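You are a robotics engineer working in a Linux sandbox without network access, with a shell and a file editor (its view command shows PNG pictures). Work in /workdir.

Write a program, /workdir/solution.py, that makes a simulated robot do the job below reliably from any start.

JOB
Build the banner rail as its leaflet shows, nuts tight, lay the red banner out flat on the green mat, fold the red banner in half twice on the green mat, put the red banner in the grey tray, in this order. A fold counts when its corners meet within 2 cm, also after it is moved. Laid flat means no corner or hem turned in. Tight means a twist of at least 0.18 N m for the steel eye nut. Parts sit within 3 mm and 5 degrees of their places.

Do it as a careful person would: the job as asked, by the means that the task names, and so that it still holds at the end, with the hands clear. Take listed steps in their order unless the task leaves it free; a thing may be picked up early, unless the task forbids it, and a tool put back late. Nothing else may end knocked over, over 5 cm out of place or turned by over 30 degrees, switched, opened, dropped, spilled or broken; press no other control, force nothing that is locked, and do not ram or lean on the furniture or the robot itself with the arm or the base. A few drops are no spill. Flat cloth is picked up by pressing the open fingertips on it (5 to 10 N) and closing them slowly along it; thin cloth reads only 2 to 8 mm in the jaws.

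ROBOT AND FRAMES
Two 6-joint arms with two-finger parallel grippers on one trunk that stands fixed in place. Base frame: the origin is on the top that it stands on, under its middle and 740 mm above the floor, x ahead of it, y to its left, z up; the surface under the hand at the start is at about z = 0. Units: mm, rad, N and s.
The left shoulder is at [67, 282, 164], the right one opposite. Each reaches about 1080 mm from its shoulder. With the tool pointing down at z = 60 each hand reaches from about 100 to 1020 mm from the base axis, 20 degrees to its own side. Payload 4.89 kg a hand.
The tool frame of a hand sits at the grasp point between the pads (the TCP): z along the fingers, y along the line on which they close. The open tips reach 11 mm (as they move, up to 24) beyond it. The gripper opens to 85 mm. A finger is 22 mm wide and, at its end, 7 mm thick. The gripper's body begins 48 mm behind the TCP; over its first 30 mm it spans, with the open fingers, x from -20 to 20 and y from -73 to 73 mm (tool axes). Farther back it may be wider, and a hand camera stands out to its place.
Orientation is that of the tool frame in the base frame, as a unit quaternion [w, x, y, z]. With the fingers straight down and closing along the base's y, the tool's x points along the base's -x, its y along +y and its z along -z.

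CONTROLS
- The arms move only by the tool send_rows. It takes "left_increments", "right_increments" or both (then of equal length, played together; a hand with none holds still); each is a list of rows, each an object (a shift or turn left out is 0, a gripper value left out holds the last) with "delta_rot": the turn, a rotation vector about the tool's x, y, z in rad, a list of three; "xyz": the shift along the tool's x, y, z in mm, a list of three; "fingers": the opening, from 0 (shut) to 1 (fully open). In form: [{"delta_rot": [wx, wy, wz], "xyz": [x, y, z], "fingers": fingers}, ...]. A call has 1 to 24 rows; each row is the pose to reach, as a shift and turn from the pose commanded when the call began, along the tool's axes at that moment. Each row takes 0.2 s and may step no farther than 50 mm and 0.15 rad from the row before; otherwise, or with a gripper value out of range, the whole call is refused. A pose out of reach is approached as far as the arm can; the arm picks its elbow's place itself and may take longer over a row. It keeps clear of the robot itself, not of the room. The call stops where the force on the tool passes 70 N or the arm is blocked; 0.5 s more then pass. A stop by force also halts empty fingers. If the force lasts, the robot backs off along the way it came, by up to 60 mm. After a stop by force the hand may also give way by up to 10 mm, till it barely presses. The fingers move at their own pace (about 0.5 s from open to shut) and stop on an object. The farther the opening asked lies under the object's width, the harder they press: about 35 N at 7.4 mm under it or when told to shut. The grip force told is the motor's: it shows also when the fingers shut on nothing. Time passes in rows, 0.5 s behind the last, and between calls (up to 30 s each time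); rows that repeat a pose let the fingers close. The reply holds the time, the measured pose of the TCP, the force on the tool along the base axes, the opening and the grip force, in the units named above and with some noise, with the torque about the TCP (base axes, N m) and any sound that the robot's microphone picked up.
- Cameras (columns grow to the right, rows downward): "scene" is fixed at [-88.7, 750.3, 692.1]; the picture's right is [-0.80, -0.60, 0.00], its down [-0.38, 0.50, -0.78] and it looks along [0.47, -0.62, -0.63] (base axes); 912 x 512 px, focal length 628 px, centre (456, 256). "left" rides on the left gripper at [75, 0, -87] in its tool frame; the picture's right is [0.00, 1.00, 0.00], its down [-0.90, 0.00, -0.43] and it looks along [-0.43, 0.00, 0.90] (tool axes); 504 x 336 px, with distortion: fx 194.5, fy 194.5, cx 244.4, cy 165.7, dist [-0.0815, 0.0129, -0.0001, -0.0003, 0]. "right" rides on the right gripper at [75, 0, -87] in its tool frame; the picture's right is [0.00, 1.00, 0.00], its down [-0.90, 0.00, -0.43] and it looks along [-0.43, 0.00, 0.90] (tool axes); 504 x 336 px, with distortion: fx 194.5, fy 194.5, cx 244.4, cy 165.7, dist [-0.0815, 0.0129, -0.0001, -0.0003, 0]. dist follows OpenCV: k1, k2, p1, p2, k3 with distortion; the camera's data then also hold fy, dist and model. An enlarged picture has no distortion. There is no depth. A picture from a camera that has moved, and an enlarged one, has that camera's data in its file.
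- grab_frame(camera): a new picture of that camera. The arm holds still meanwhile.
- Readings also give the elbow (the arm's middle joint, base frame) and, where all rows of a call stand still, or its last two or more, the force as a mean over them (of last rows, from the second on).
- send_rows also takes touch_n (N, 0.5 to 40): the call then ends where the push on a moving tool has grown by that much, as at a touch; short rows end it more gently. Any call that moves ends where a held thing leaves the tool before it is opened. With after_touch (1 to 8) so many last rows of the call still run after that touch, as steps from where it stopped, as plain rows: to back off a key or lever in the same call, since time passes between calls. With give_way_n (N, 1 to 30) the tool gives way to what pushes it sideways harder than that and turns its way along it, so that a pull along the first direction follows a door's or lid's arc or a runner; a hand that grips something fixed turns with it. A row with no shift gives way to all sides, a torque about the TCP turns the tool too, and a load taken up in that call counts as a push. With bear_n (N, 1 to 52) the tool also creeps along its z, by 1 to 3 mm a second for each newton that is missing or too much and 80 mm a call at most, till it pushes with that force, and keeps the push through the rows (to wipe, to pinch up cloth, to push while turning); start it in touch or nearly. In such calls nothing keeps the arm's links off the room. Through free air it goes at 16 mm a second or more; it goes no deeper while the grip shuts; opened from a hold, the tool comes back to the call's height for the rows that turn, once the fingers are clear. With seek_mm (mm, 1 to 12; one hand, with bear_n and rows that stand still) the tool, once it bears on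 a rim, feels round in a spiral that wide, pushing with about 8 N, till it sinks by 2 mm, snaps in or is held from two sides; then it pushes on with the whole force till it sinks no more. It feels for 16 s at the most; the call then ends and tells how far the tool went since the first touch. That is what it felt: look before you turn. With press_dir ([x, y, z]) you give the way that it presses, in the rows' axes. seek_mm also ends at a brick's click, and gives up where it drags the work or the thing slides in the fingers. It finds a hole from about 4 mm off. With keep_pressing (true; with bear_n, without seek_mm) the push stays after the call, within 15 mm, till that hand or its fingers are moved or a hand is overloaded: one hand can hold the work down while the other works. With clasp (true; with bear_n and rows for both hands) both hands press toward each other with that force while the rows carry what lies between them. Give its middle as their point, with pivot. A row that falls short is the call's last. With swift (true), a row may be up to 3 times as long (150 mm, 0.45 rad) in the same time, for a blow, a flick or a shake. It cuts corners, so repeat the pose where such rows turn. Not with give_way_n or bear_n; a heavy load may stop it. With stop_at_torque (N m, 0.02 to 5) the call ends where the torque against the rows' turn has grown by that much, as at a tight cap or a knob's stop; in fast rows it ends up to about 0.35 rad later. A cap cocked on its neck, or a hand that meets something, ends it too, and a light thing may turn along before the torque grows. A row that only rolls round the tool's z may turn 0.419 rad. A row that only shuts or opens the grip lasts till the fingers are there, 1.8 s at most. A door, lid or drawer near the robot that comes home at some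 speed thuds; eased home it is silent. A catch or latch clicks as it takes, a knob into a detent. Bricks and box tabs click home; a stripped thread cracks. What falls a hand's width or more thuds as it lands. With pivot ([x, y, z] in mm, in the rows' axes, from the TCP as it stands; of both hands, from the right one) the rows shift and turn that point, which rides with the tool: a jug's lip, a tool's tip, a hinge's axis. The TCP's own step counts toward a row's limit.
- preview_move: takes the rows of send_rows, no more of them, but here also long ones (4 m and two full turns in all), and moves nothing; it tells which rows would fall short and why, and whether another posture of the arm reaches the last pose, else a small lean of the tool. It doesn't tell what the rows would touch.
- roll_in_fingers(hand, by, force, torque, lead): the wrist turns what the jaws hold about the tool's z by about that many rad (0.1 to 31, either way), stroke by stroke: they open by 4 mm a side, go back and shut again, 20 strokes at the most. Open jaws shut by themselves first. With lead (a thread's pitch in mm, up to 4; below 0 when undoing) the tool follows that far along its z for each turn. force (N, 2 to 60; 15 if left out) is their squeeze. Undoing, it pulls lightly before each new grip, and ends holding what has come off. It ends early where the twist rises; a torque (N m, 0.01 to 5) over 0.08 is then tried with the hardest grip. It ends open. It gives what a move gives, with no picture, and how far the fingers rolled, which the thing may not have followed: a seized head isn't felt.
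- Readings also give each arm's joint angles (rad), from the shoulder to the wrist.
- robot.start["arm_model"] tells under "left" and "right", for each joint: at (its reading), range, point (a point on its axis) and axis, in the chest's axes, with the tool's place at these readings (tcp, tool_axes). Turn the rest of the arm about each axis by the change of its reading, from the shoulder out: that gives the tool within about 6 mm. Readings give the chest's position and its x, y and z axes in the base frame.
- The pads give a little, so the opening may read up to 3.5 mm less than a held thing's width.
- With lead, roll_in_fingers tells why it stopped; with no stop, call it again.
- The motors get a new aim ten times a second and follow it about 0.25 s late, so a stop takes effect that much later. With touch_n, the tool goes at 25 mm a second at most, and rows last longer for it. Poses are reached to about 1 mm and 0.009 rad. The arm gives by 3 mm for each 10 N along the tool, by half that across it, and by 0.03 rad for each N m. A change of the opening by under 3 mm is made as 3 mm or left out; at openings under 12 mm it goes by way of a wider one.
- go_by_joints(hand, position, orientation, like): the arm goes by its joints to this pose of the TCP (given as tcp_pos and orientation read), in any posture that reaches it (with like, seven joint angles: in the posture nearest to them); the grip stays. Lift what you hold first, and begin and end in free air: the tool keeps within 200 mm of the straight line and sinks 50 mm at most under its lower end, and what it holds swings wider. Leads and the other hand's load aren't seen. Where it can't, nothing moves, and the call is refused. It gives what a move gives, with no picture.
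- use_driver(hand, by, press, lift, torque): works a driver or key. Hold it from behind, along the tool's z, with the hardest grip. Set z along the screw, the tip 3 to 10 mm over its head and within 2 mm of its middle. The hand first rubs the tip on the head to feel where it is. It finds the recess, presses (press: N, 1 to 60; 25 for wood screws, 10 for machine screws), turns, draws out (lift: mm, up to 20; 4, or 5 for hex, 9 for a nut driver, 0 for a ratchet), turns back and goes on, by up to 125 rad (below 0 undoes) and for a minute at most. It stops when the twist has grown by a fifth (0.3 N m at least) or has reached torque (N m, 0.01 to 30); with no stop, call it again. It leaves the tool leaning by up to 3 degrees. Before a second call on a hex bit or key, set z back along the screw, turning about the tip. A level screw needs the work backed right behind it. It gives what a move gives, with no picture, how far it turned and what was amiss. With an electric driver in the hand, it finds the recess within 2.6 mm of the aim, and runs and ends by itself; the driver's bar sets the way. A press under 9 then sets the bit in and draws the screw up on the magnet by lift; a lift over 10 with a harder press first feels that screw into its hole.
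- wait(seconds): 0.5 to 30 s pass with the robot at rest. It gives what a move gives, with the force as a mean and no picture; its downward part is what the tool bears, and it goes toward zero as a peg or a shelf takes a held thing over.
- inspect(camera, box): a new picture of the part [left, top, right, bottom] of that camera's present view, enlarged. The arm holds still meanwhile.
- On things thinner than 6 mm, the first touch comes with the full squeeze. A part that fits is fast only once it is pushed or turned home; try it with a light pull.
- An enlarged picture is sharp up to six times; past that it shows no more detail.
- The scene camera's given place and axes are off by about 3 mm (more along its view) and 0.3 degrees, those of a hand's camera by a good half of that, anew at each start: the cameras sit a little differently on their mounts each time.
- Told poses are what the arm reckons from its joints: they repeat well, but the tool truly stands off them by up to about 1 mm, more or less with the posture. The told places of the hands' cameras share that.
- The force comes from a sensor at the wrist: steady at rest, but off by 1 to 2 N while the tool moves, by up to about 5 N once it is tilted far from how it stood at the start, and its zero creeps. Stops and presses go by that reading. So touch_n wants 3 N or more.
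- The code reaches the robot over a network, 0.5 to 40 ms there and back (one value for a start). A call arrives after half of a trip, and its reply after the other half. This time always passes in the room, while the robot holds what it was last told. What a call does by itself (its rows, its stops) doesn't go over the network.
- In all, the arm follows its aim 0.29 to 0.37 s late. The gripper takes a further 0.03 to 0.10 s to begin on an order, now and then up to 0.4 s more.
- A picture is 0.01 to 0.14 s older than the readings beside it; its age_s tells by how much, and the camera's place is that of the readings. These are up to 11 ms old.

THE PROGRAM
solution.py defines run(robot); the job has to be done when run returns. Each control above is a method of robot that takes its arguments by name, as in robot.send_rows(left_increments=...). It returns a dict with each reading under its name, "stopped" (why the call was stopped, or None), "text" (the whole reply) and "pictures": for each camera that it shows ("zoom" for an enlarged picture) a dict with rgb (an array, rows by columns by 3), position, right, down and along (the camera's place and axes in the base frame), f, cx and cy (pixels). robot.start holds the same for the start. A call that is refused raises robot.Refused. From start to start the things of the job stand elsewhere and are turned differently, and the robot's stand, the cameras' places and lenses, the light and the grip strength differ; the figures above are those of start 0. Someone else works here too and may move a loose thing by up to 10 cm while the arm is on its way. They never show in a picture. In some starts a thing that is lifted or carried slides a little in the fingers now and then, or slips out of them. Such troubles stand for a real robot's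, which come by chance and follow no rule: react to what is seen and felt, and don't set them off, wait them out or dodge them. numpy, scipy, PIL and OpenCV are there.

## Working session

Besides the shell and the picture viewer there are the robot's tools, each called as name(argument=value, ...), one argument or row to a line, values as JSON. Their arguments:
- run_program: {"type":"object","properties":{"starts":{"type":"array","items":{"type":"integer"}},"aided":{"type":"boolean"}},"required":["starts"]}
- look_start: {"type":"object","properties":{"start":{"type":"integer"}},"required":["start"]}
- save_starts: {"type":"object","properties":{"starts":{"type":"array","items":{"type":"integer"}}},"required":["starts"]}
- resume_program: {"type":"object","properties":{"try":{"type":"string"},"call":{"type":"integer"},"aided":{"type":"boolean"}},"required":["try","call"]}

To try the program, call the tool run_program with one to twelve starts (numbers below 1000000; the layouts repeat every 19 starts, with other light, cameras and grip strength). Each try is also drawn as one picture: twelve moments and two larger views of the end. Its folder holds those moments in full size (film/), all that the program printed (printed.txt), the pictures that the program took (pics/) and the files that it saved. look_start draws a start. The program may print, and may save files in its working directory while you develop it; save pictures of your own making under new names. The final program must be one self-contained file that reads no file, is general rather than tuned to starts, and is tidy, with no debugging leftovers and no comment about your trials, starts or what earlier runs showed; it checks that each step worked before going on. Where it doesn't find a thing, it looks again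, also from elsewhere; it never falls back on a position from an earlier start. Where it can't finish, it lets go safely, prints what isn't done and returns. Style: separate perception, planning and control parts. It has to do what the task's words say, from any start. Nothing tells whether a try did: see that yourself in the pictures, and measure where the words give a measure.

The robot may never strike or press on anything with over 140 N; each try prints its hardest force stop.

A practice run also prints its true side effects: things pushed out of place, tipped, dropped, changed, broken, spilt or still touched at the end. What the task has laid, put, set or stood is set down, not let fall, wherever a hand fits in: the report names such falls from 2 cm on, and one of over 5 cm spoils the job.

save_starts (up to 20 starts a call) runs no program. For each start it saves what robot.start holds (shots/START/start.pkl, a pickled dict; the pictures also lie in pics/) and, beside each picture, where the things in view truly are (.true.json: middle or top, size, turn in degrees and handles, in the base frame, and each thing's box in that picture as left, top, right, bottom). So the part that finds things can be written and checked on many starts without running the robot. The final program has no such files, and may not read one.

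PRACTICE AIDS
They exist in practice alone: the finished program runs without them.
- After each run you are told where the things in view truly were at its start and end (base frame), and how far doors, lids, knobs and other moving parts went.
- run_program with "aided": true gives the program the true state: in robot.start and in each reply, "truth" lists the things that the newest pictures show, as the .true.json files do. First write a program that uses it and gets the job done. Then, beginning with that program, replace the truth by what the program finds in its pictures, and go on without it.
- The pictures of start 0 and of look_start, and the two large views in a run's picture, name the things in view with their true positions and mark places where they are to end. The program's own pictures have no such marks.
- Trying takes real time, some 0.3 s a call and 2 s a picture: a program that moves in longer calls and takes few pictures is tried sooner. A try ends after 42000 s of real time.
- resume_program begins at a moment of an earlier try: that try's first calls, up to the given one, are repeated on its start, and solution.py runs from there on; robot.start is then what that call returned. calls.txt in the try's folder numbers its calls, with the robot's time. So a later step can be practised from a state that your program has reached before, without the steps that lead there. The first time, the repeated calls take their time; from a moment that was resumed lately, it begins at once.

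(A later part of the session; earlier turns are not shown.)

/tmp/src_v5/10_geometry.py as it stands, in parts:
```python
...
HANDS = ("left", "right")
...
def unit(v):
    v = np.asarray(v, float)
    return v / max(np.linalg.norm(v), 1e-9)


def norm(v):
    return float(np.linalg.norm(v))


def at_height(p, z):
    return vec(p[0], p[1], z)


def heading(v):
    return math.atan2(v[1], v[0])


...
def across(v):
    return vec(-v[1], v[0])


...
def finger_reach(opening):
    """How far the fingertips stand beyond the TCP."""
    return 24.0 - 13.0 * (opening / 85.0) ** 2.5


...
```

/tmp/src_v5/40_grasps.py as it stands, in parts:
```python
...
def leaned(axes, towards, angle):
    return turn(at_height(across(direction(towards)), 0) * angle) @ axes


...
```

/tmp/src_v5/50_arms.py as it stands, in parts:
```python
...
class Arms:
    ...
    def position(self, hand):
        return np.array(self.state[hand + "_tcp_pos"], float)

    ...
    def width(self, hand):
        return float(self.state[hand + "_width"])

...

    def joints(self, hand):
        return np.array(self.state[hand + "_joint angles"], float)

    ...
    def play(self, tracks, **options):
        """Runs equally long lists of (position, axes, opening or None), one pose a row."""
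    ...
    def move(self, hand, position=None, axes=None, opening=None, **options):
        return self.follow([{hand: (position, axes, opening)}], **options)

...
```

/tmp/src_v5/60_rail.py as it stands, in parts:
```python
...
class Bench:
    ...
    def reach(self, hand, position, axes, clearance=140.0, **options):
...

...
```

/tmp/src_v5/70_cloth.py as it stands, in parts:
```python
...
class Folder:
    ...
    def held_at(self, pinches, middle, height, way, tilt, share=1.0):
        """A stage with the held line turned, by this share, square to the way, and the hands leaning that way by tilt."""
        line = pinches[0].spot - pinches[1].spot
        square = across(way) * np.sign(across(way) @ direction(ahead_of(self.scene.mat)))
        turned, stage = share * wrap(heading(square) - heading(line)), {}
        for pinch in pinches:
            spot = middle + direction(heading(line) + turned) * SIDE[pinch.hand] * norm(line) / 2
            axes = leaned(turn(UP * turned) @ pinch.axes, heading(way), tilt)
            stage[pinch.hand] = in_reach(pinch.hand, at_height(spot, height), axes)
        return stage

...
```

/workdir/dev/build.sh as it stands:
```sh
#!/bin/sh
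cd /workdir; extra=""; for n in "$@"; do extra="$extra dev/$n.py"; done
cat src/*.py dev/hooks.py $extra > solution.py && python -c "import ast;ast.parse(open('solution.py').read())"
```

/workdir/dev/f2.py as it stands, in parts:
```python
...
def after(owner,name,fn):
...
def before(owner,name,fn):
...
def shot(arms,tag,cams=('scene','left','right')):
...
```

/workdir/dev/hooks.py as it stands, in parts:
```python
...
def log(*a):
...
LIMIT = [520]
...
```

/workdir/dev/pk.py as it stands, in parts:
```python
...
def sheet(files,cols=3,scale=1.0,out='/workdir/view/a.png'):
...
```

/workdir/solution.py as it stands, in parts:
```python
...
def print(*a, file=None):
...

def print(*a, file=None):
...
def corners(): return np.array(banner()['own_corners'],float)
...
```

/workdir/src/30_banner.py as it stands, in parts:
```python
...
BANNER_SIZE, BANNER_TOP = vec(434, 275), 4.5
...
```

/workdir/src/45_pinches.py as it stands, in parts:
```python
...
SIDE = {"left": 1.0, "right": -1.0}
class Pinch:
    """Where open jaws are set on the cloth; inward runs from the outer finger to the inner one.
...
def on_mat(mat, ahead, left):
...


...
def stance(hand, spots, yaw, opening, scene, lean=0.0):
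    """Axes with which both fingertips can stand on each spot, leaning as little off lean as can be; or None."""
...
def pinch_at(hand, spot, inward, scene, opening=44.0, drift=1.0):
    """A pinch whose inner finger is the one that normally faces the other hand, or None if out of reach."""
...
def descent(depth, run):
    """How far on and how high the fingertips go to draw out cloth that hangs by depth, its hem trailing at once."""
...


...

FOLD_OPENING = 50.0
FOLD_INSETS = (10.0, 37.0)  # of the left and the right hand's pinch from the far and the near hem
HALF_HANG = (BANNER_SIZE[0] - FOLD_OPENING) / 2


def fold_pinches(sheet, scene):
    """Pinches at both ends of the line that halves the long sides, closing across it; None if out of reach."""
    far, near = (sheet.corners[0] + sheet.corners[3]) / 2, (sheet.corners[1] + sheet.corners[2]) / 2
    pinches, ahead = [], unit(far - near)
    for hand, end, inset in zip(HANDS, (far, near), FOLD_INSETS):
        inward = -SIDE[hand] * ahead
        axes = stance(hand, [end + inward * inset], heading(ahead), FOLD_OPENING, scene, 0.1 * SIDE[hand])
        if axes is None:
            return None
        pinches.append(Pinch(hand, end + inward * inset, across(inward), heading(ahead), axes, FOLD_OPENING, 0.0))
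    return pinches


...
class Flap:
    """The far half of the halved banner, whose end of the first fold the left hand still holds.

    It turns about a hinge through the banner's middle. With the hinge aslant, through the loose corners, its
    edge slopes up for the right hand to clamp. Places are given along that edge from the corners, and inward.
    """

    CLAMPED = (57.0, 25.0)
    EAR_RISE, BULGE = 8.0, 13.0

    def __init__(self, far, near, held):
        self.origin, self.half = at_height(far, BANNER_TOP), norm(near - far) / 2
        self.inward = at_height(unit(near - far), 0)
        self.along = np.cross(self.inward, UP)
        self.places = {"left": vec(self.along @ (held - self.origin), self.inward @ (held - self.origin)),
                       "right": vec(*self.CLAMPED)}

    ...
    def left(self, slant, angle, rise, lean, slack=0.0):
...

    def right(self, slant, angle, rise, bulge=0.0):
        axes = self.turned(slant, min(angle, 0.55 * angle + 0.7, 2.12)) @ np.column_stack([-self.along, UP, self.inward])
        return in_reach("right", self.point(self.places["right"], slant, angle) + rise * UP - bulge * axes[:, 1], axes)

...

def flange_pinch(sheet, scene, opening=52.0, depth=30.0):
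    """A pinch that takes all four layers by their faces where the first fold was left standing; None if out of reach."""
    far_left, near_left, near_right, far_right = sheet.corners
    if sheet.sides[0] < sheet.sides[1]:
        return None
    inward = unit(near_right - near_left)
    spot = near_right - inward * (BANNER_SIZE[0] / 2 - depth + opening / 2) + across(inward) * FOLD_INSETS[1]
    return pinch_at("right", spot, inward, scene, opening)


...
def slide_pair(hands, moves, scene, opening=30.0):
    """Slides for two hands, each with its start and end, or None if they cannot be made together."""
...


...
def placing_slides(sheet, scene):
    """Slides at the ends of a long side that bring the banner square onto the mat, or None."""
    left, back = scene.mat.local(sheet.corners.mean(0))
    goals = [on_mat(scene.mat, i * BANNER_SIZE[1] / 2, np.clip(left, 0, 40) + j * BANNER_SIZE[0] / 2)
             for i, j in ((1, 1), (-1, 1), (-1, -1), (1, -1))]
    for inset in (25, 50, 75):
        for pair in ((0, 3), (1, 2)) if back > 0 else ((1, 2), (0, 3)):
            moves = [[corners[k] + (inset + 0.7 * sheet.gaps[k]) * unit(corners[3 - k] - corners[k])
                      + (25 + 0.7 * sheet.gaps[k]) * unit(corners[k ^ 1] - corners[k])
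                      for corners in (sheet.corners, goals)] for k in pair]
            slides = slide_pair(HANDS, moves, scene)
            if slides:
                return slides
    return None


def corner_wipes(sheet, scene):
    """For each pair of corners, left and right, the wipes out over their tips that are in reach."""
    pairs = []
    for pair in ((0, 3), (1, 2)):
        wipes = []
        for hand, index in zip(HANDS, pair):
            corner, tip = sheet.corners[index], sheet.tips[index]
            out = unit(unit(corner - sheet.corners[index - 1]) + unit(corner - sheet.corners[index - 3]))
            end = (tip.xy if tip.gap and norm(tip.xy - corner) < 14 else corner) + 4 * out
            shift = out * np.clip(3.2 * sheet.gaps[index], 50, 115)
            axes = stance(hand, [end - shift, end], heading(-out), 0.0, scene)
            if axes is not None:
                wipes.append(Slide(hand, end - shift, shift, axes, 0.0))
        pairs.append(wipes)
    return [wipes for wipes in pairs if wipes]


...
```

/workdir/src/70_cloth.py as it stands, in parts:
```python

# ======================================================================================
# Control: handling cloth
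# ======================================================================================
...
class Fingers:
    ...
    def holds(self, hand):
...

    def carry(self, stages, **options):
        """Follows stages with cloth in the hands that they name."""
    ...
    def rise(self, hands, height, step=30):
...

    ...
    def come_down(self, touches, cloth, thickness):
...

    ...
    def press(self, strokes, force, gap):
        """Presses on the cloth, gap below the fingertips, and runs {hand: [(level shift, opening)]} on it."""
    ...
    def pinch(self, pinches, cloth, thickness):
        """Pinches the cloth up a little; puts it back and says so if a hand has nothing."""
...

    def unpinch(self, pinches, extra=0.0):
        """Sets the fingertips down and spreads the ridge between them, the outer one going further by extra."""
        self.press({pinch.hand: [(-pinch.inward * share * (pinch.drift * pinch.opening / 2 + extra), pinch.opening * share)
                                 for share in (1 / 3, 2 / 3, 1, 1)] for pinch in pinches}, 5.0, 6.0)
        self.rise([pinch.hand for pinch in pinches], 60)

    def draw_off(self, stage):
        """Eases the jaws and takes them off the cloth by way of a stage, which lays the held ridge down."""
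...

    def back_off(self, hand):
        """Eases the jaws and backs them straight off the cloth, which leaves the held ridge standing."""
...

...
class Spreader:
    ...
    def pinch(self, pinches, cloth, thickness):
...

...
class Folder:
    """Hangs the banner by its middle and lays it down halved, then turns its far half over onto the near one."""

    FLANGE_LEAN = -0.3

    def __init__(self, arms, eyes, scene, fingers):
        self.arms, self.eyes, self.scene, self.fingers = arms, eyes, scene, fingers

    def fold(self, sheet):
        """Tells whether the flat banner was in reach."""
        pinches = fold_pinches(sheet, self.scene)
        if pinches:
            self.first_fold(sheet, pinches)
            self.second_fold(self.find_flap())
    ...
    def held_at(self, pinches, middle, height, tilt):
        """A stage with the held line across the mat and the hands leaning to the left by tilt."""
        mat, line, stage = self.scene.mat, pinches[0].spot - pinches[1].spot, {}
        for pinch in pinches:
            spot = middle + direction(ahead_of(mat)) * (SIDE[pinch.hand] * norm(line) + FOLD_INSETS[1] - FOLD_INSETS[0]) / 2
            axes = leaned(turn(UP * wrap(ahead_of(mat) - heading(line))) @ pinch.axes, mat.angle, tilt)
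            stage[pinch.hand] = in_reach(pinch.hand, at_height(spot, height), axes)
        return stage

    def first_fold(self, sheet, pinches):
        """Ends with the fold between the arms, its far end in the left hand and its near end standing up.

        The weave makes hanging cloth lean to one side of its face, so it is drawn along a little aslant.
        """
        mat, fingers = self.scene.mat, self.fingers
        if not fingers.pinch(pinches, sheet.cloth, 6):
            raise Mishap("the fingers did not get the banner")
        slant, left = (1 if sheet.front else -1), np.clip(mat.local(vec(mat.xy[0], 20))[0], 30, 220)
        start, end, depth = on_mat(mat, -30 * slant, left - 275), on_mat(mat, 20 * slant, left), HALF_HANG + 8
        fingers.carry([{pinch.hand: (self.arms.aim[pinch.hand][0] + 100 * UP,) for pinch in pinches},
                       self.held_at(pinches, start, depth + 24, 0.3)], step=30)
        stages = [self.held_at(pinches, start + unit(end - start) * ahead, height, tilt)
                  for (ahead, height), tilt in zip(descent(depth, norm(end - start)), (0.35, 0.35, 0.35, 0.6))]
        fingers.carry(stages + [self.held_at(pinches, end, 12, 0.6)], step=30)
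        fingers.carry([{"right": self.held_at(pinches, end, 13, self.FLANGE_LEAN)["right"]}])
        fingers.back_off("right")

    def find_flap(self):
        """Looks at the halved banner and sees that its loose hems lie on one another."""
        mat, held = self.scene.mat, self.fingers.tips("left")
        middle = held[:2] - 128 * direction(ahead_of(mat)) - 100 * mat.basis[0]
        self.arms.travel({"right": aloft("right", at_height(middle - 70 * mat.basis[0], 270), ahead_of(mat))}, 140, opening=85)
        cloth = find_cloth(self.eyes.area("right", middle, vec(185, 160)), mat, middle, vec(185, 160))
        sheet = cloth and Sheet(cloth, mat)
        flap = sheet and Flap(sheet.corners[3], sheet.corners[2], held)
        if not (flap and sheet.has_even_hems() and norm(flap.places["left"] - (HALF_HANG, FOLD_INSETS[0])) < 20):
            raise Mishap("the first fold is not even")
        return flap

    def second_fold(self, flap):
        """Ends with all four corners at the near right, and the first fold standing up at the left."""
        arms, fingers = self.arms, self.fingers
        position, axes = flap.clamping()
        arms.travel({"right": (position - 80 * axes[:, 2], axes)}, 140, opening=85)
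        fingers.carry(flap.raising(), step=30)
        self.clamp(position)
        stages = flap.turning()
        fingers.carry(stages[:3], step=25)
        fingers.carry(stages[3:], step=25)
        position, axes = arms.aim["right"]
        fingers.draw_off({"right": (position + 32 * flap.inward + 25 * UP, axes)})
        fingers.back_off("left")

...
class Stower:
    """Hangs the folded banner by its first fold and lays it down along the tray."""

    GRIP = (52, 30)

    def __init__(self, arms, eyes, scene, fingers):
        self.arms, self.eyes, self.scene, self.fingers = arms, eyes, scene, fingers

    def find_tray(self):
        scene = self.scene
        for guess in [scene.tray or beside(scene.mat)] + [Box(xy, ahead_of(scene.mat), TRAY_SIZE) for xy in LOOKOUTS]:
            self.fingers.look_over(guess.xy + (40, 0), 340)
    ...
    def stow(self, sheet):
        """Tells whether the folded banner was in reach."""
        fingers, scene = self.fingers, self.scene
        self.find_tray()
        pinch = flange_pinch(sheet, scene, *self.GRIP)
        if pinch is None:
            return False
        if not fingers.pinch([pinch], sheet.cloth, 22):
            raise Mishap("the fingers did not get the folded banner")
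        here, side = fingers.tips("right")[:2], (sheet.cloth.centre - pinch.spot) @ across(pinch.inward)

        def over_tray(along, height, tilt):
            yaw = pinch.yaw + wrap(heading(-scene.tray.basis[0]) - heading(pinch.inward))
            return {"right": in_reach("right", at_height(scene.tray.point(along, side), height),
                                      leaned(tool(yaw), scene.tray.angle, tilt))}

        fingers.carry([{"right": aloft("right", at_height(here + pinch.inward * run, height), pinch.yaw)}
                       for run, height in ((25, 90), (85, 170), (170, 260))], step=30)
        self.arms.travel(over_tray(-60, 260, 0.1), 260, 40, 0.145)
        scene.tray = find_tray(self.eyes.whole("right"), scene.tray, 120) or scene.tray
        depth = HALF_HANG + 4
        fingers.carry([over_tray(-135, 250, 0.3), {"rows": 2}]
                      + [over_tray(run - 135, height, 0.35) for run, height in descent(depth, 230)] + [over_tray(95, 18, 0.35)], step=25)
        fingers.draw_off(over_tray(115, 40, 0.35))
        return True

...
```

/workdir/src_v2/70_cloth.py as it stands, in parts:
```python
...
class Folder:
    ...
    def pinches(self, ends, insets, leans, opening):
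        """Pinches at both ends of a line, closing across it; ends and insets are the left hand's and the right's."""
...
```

View /workdir/view/a.png

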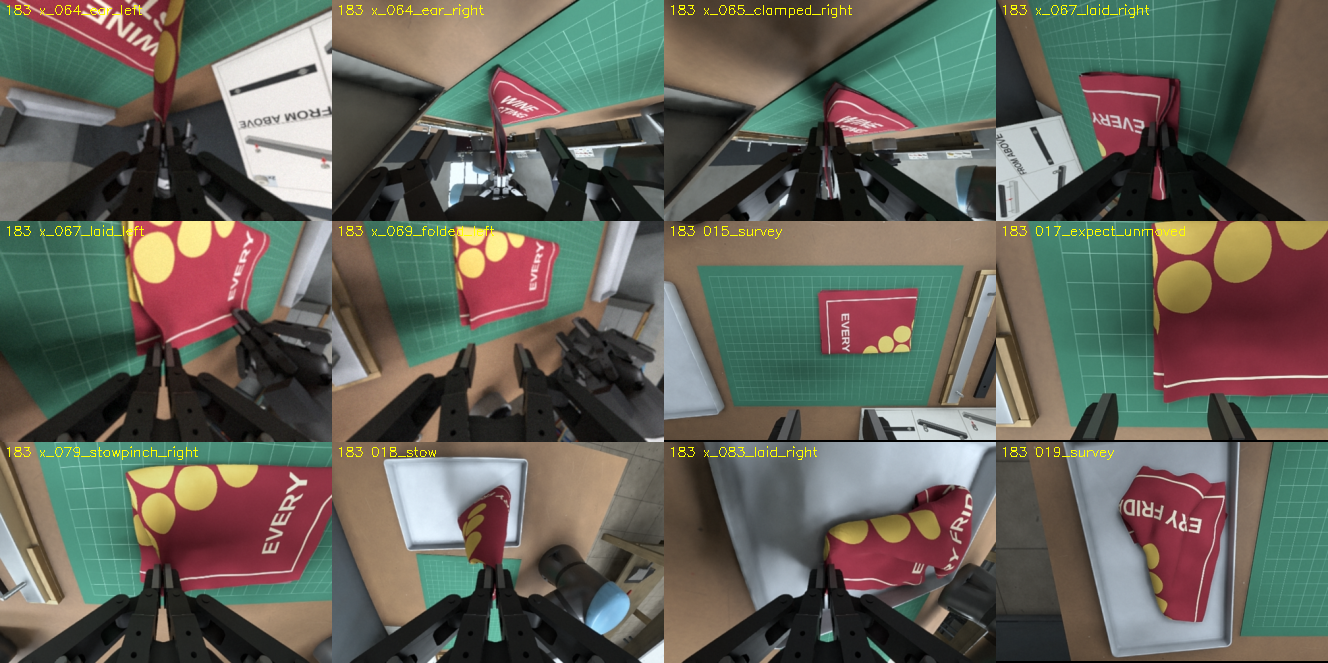

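```bash
cd /workdir; python - <<'EOF'
p='src/45_pinches.py'; s=open(p).read()
s=s.replace('''FOLD_OPENING = 50.0
FOLD_INSETS = (10.0, 37.0)  # of the left and the right hand's pinch from the far and the near hem
HALF_HANG = (BANNER_SIZE[0] - FOLD_OPENING) / 2
''','''FOLD_OPENING, FOLD_INSET = 50.0, 10.0
HALF_HANG = 200.0  # from the fingertips down to the hems, with the banner held by its middle
''')
s=s.replace('''    for hand, end, inset in zip(HANDS, (far, near), FOLD_INSETS):
        inward = -SIDE[hand] * ahead
        axes = stance(hand, [end + inward * inset], heading(ahead), FOLD_OPENING, scene, 0.1 * SIDE[hand])
        if axes is None:
            return None
        pinches.append(Pinch(hand, end + inward * inset, across(inward), heading(ahead), axes, FOLD_OPENING, 0.0))
''','''    for hand, spot in zip(HANDS, (far - FOLD_INSET * ahead, near + FOLD_INSET * ahead)):
        axes = stance(hand, [spot], heading(ahead), FOLD_OPENING, scene, 0.1 * SIDE[hand])
        if axes is None:
            return None
        pinches.append(Pinch(hand, spot, across(ahead), heading(ahead), axes, FOLD_OPENING, 0.0))
''')
s=s.replace("EAR_RISE, BULGE = 8.0, 13.0","EAR_RISE, BULGE = 3.0, 15.0").replace("min(angle, 0.55 * angle + 0.7, 2.12)","min(angle, 0.55 * angle + 0.7, 2.27)")
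a=s.index('def flange_pinch('); b=s.index('# ======================================================================================\n# Planning: sliding')
s=s[:a]+'''def edge_pinch(sheet, scene, opening=54.0, along=45.0):
    """A pinch astride the folded banner's left side, its outer finger just clear of it; None if out of reach."""
    far_left, near_left, near_right, far_right = sheet.corners
    if sheet.sides[0] < sheet.sides[1]:
        return None
    inward = unit(near_right - near_left)
    edge = near_left - inward * max(0.0, BANNER_SIZE[0] / 2 + 2 - sheet.sides[2])
    return pinch_at("right", edge + inward * (opening / 2 - 7) + unit(far_left - near_left) * along, inward, scene, opening)


'''+s[b:]
open(p,'w').write(s)

p='src/50_arms.py'; s=open(p).read()
s=s.replace('''    def joints(self, hand):''','''    def torque(self, hand):
        return np.array(self.state[hand + "_ft_torque"], float)

    def joints(self, hand):''')
open(p,'w').write(s)

p='src/70_cloth.py'; s=open(p).read()
s=s.replace('''    def unpinch(self, pinches, extra=0.0):''','''    def inner_share(self, pinch, unloaded):
        """How much of the push the inner finger bears, from the force and torque that are felt without it."""
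        force, torque = self.arms.force(pinch.hand) - unloaded[0], self.arms.torque(pinch.hand) - unloaded[1]
        moment = -1000 * torque[:2] @ across(pinch.inward) - finger_reach(pinch.opening) * force[:2] @ pinch.inward
        return 0.5 + moment / max(force[2], 1.0) / (pinch.opening + 7)

    def scoop(self, pinch, cloth, force):
        """The inner finger holds all layers down, while the outer one runs on the mat and shoves their edge up."""
        arms, hand, step = self.arms, pinch.hand, 3.0

        def astride(opening):
            return leaned(pinch.axes, heading(-pinch.inward), min(step / (opening + 7), 0.2))

        self.come_down([pinch], cloth, 22)
        arms.move(hand, None, astride(pinch.opening))
        unloaded = arms.force(hand), arms.torque(hand)
        self.press({hand: []}, force, 22)
        for _ in range(5):
            share = self.inner_share(pinch, unloaded)
            if 0.25 < share < 0.7:
                break
            step += np.clip(2 * (share - 0.5), -0.9, 0.9)
            arms.play({hand: [(arms.aim[hand][0], astride(pinch.opening), None)] * 4}, bear_n=force)
        arms.play({hand: [(arms.aim[hand][0] + at_height(pinch.inward, 0) * (pinch.opening - opening) / 2, astride(opening), opening)
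                          for opening in [*np.linspace(pinch.opening, 0, 7)[1:], 0]]}, bear_n=force)
        self.rise([hand], 25, 13)

    def unpinch(self, pinches, extra=0.0):''')
s=s.replace('''    FLANGE_LEAN = -0.3

''','')
s=s.replace("(SIDE[pinch.hand] * norm(line) + FOLD_INSETS[1] - FOLD_INSETS[0]) / 2","SIDE[pinch.hand] * norm(line) / 2")
s=s.replace("Ends with the fold between the arms, its far end in the left hand and its near end standing up.","Ends with the fold between the arms, and its far end still in the left hand.")
s=s.replace("start, end, depth = on_mat(mat, -30 * slant, left - 275), on_mat(mat, 20 * slant, left), HALF_HANG + 8","start, end = on_mat(mat, -30 * slant, left - 275), on_mat(mat, 20 * slant, left)")
s=s.replace("self.held_at(pinches, start, depth + 24, 0.3)","self.held_at(pinches, start, HALF_HANG + 24, 0.3)").replace("descent(depth, norm(end - start)), (0.35","descent(HALF_HANG, norm(end - start)), (0.35")
s=s.replace('''        fingers.carry([{"right": self.held_at(pinches, end, 13, self.FLANGE_LEAN)["right"]}])
        fingers.back_off("right")
''','''        fingers.draw_off({"right": self.held_at(pinches, end + 35 * mat.basis[0], 28, 0.6)["right"]})
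''')
s=s.replace("(HALF_HANG, FOLD_INSETS[0])","(HALF_HANG, FOLD_INSET)")
s=s.replace("Ends with all four corners at the near right, and the first fold standing up at the left.","Ends with all four corners at the near right, and the first fold at the left.")
s=s.replace("GRIP = (52, 30)","GRIP, FORCE = (54, 45), 12.0").replace("flange_pinch","edge_pinch")
s=s.replace('''        if not fingers.pinch([pinch], sheet.cloth, 22):
            raise''','''        fingers.scoop(pinch, sheet.cloth, self.FORCE)
        if not fingers.holds("right"):
            raise''')
s=s.replace("depth = HALF_HANG + 4","depth = BANNER_SIZE[0] / 2 - pinch.opening + 20")
open(p,'w').write(s)
EOF
cat > dev/v3.py <<'EOF'
def variants(robot):
    p=robot.start['right_tcp_pos']; k=int(round(p[0]*10)*7+round(p[2]*10)*3+round(p[1]*10))%4
    Stower.FORCE=(9.,18.)[k%2]; Stower.GRIP=((54,45),(70,62))[k//2]
    log('   = VAR%d'%k)
after(Fingers,'inner_share',lambda a,r:log('   = share %.2f'%r))
after(Fingers,'scoop',lambda a,r:(log('   = WID%.1f'%a[0].arms.width('right')),shot(a[0].arms,'scoop',('scene','right'))))
def _end(a,r): raise SystemError('end')
after(Stower,'survey',_end)
def _side(a):
    if a[0].arms.position('right')[1]<-380: shot(a[0].arms,'laid',('right',))
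before(Fingers,'draw_off',_side)
LIMIT[0]=200
EOF
dev/build.sh f2 v3 && dev/mk.sh 5 | cut -c1-500; tail -32 /tmp/mock/log.txt | cut -c1-160; for s in 185; do awk '/= WIP/{f=1} f{print}' runs/038_start$s/log.txt | grep -E "= |C " | head -24 | cut -c1-200; done
```

```text
== 372 -100
VAR3| 1.00|WIP| 1.00|FLAT|FOLD2|   WARN {'near': (75, 11, [225, 31, 37, 224, -114, 31])}|   WARN {'near': (75, 0, [225, 31, 37, 224, -114, 31])}|   WARN {'near': (107, 5, [225, 56, 119, 192, -114, 106])}| 0.24|STOW|WID3.4|END/S-1|  File "sol", line 2617, in run|  File "sol", line 2701, in go|  File "sol", line 2492, in do|  File "sol", line 2506, in step|  File "sol", line 2516, in is_stowed|  File "sol", line 2648, in _w|  File "sol", line 2710, in _end|SystemError: end|
== 372 -150
VAR3| 1.00|WIP| 1.00|FLAT|FOLD2|   WARN {'near': (75, 11, [225, 31, 37, 224, -114, 31])}|   WARN {'near': (75, 0, [225, 31, 37, 224, -114, 31])}|   WARN {'near': (107, 5, [225, 56, 119, 192, -114, 106])}| 0.24|STOW|WID3.4|END/S-1|  File "sol", line 2617, in run|  File "sol", line 2701, in go|  File "sol", line 2492, in do|  File "sol", line 2506, in step|  File "sol", line 2516, in is_stowed|  File "sol", line 2648, in _w|  File "sol", line 2710, in _end|SystemError: end|
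== 322 -150
VAR3| 1.00|WIP| 1.00|FLAT|FOLD2|   WARN {'near': (73, 11, [175, 31, 37, 174, -114, 31])}|   WARN {'near': (73, 0, [175, 31, 37, 174, -114, 31])}|   WARN {'near': (99, 5, [176, 53, 121, 142, -114, 106])}|   WARN {'near': (109, 0, [186, 59, 144, 142, -114, 137])}| 0.24|STOW|WID3.4|END/S-1|  File "sol", line 2617, in run|  File "sol", line 2701, in go|  File "sol", line 2492, in do|  File "sol", line 2506, in step|  File "sol", line 2516, in is_stowed|  File "sol", line 2648, in _w|  File "sol", li
== 372 -50
VAR3| 1.00|WIP| 1.00|FLAT|FOLD2|   WARN {'near': (75, 11, [225, 31, 37, 224, -114, 31])}|   WARN {'near': (75, 0, [225, 31, 37, 224, -114, 31])}|   WARN {'near': (107, 5, [225, 56, 119, 192, -114, 106])}| 0.24|STOW|WID3.4|END/S-1|  File "sol", line 2617, in run|  File "sol", line 2701, in go|  File "sol", line 2492, in do|  File "sol", line 2506, in step|  File "sol", line 2516, in is_stowed|  File "sol", line 2648, in _w|  File "sol", line 2710, in _end|SystemError: end|
   = sheet sides (208.5,136.5,208.9,136.5) gaps (1.6,1.6,1.7,1.5) dents (0.0,0.0,0.0,1.1) skew 0 (352.0,37.5) (215.5,37.5) (215.5,-171.4) (352.0,-171.0)
   = STOW
38 55.3 look_over<find_tray  l(403.0,389.0,280.0) F(0.0,0.0,0.0) T0.00 j0.00 w44.0 r(462.7,-581.4,340.0) F(0.0,0.0,0.0) T0.00 j0.00 w44.0 
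39   pic 010_find_tray
40 58.2 come_over<come_down  l(403.0,389.0,280.0) F(0.0,0.0,0.0) T0.00 j0.00 w70.0 r(277.5,19.6,95.0) F(0.0,0.0,0.0) T0.00 j0.00 w70.0 
41   pic 011_expect_unmoved
42 59.1 come_down<scoop  r(277.5,19.6,41.0) F(0.0,0.0,0.0) T0.00 j0.00 w70.0 
43 59.8 scoop<stow  r(277.5,19.6,41.0) F(0.0,0.0,0.0) T0.00 j0.00 w70.0 
44 62.5 press<scoop bear_n=18 r(277.5,19.1,27.0) F(0.0,0.0,0.0) T0.00 j0.00 w70.0 
   = share 0.50
45 64.4 scoop<stow bear_n=18 r(277.5,-16.0,26.5) F(0.0,0.0,0.0) T0.00 j0.00 w3.4 
46 65.3 rise<scoop  r(277.5,-16.0,51.5) F(0.0,0.0,0.0) T0.00 j0.00 w3.4 
   = WID3.4
47 68.2 carry<stow  r(277.5,-190.8,284.0) F(0.0,0.0,0.0) T0.00 j0.00 w3.4 
48 71.3 stow<step  r(366.3,-577.2,283.9) F(0.0,0.0,0.0) T0.00 j0.00 w3.4 
49   pic 012_stow
50 76.0 carry<stow  r(527.1,-594.3,40.5) F(0.0,0.0,0.0) T0.00 j0.00 w3.4 
51 77.7 draw_off<stow  r(547.0,-596.4,112.5) F(0.0,0.0,0.0) T0.00 j0.00 w38.0 
52 79.6 look_over<survey  l(403.0,389.0,280.0) F(0.0,0.0,0.0) T0.00 j0.00 w44.0 r(473.8,-589.7,300.0) F(0.0,0.0,0.0) T0.00 j0.00 w44.0 
53   pic 013_survey
   = END/S-1
Traceback (most recent call last):
  File "sol", line 2617, in run
  File "sol", line 2701, in go
  File "sol", line 2492, in do
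  File "sol", line 2506, in step
  File "sol", line 2516, in is_stowed
  File "sol", line 2648, in _w
  File "sol", line 2710, in _end
SystemError: end

real 1.3488876819610596
   = WIP
   C survey (484,86,4) (213,73,9) (230,-360,4) (487,-330,4) open 1.0 top 12.0
   = STEP survey area 1.00/o1.00
   = sheet sides (434.5,272.2,431.4,276.1) gaps (1.3,1.8,1.3,16.3) dents (13.7,6.0,2.9,2.3) skew 2 (481.6,85.0) (209.7,72.8) (226.7,-358.2) (502.7,-349.0)
   = slide l(457.0,58.0)+(-25.0,-4.6) r(464.5,-313.8)+(-44.9,-4.4)
   = PLA
   C survey (478,78,4) (213,72,9) (229,-361,4) (447,-335,4) open 0.91 top 26.0
   = STEP survey area 0.93/o0.91
   = sheet sides (438.4,271.7,431.6,235.7) gaps (2.7,1.7,2.1,15.7) dents (3.6,10.4,2.7,20.6) skew 19 (481.6,85.4) (210.2,72.3) (226.4,-359.0) (462.0,-352.6)
   = slide l(463.2,66.0)+(-10.0,2.5) r(228.9,54.7)+(-17.5,7.9)
   = STR
   C survey (470,83,4) (197,80,6) (209,-356,4) (448,-333,4) open 1.0 top 21.0
   = STEP survey area 0.99/o1.00
   = sheet sides (437.9,280.0,431.7,261.8) gaps (2.0,1.5,1.9,15.9) dents (5.5,6.9,2.0,9.6) skew 6 (475.0,86.6) (195.2,79.3) (205.5,-352.3) (467.2,-351.3)
   = slide r(428.2,-299.0)+(-2.1,-116.0)
   = slide r(437.2,-74.6)+(2.2,121.0)
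   = SCR
   C survey (499,83,1) (236,93,7) (229,-342,4) (498,-342,2) open 1.0 top 15.0
   = STEP survey area 0.98/o1.00
   = sheet sides (436.6,261.0,434.2,275.4) gaps (0.8,1.3,2.4,5.7) dents (12.8,6.4,2.3,3.4) skew 5 (495.8,90.6) (234.8,93.3) (225.8,-340.7) (501.2,-345.9)
   = slide l(470.5,65.3)+(-38.2,0.1) r(471.8,-316.3)+(-44.7,2.4)
   = PLA
   C survey (473,86,4) (236,94,7) (229,-342,4) (456,-341,4) open 0.87 top 33.0
   = STEP survey area 0.88/o0.87
```

```bash
cd /workdir; python - <<'EOF'
p='src/45_pinches.py'; s=open(p).read()
a=s.index('    for inset in (25, 50, 75):'); b=s.index('def corner_wipes(')
s=s[:a]+'''    for insets in sorted(((a, b) for a in range(25, 130, 25) for b in range(25, 130, 25)), key=sum):
        moves = [[corners[k] + (inset + 0.7 * sheet.gaps[k]) * unit(corners[3 - k] - corners[k])
                  + (25 + 0.7 * sheet.gaps[k]) * unit(corners[k ^ 1] - corners[k]) for corners in (sheet.corners, goals)]
                 for k, inset in zip((0, 3) if back > 0 else (1, 2), insets)]
        slides = slide_pair(HANDS, moves, scene)
        if slides:
            return slides
    return None


'''+s[b:]
s=s.replace('"""Slides at the ends of a long side that bring the banner square onto the mat, or None."""','"""Slides that draw the banner by a long side square onto the mat, or None."""')
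s=s.replace("goals = [on_mat(scene.mat, i * BANNER_SIZE[1] / 2, np.clip","goals = [on_mat(scene.mat, i * BANNER_SIZE[1] / 2 + np.clip(-back, -8, 8), np.clip")
open(p,'w').write(s)
EOF
dev/build.sh f2 v3; cat > /tmp/t.py <<'EOF'
G={}; exec(compile(open('/workdir/solution.py').read(),'sol','exec'),G)
import numpy as np, types, math
for M in ((372,-100),(372,-150),(322,-150),(372,-50)):
    sc=G['Scene'](); sc.mat=mat=G['Box'](M,math.pi/2,(560,340)); sc.rail=G['Box']((M[0],M[1]+335),0,G['RAIL_SIZE'])
    out=[]
    for dx,dy,a in ((40,10,0),(40,40,.1),(35,0,-.1),(-45,40,0),(0,90,0),(0,-80,.05),(90,30,.2)):
        c=G['swung'](np.array([(137,217),(-137,217),(-137,-217),(137,-217.)]),np.zeros(2),np.array(M)+(dx,dy),a)
        r=G['placing_slides'](types.SimpleNamespace(corners=c,gaps=[2]*4),sc); out.append(r and [np.round(s.spot-M).astype(int).tolist() for s in r])
    print(M,out)
EOF
cd /tmp && python t.py
```

```text
(372, -100) [[[-71, 201], [-71, -181]], [[-89, 219], [-51, -161]], [[-56, 201], [-94, -179]], [[66, 231], [66, -151]], [[111, 281], [111, -101]], [[-120, 105], [-101, -276]], [[-56, 195], [19, -179]]]
(372, -150) [[[-71, 201], [-71, -181]], [[-89, 219], [-51, -161]], [[-56, 201], [-94, -179]], [[66, 231], [66, -151]], [[111, 281], [111, -101]], [[-120, 105], [-101, -276]], [[-56, 195], [19, -179]]]
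(322, -150) [[[-71, 201], [-71, -181]], [[-89, 219], [-51, -161]], [[-56, 201], [-92, -154]], [[66, 231], [66, -151]], [[111, 281], [111, -101]], [[-120, 105], [-106, -176]], [[-56, 195], [19, -179]]]
(372, -50) [[[-71, 201], [-71, -181]], [[-89, 219], [-51, -161]], [[-56, 201], [-94, -179]], [[66, 231], [66, -151]], [[111, 281], [111, -101]], [[-120, 105], [-101, -276]], [[-56, 195], [19, -179]]]
```

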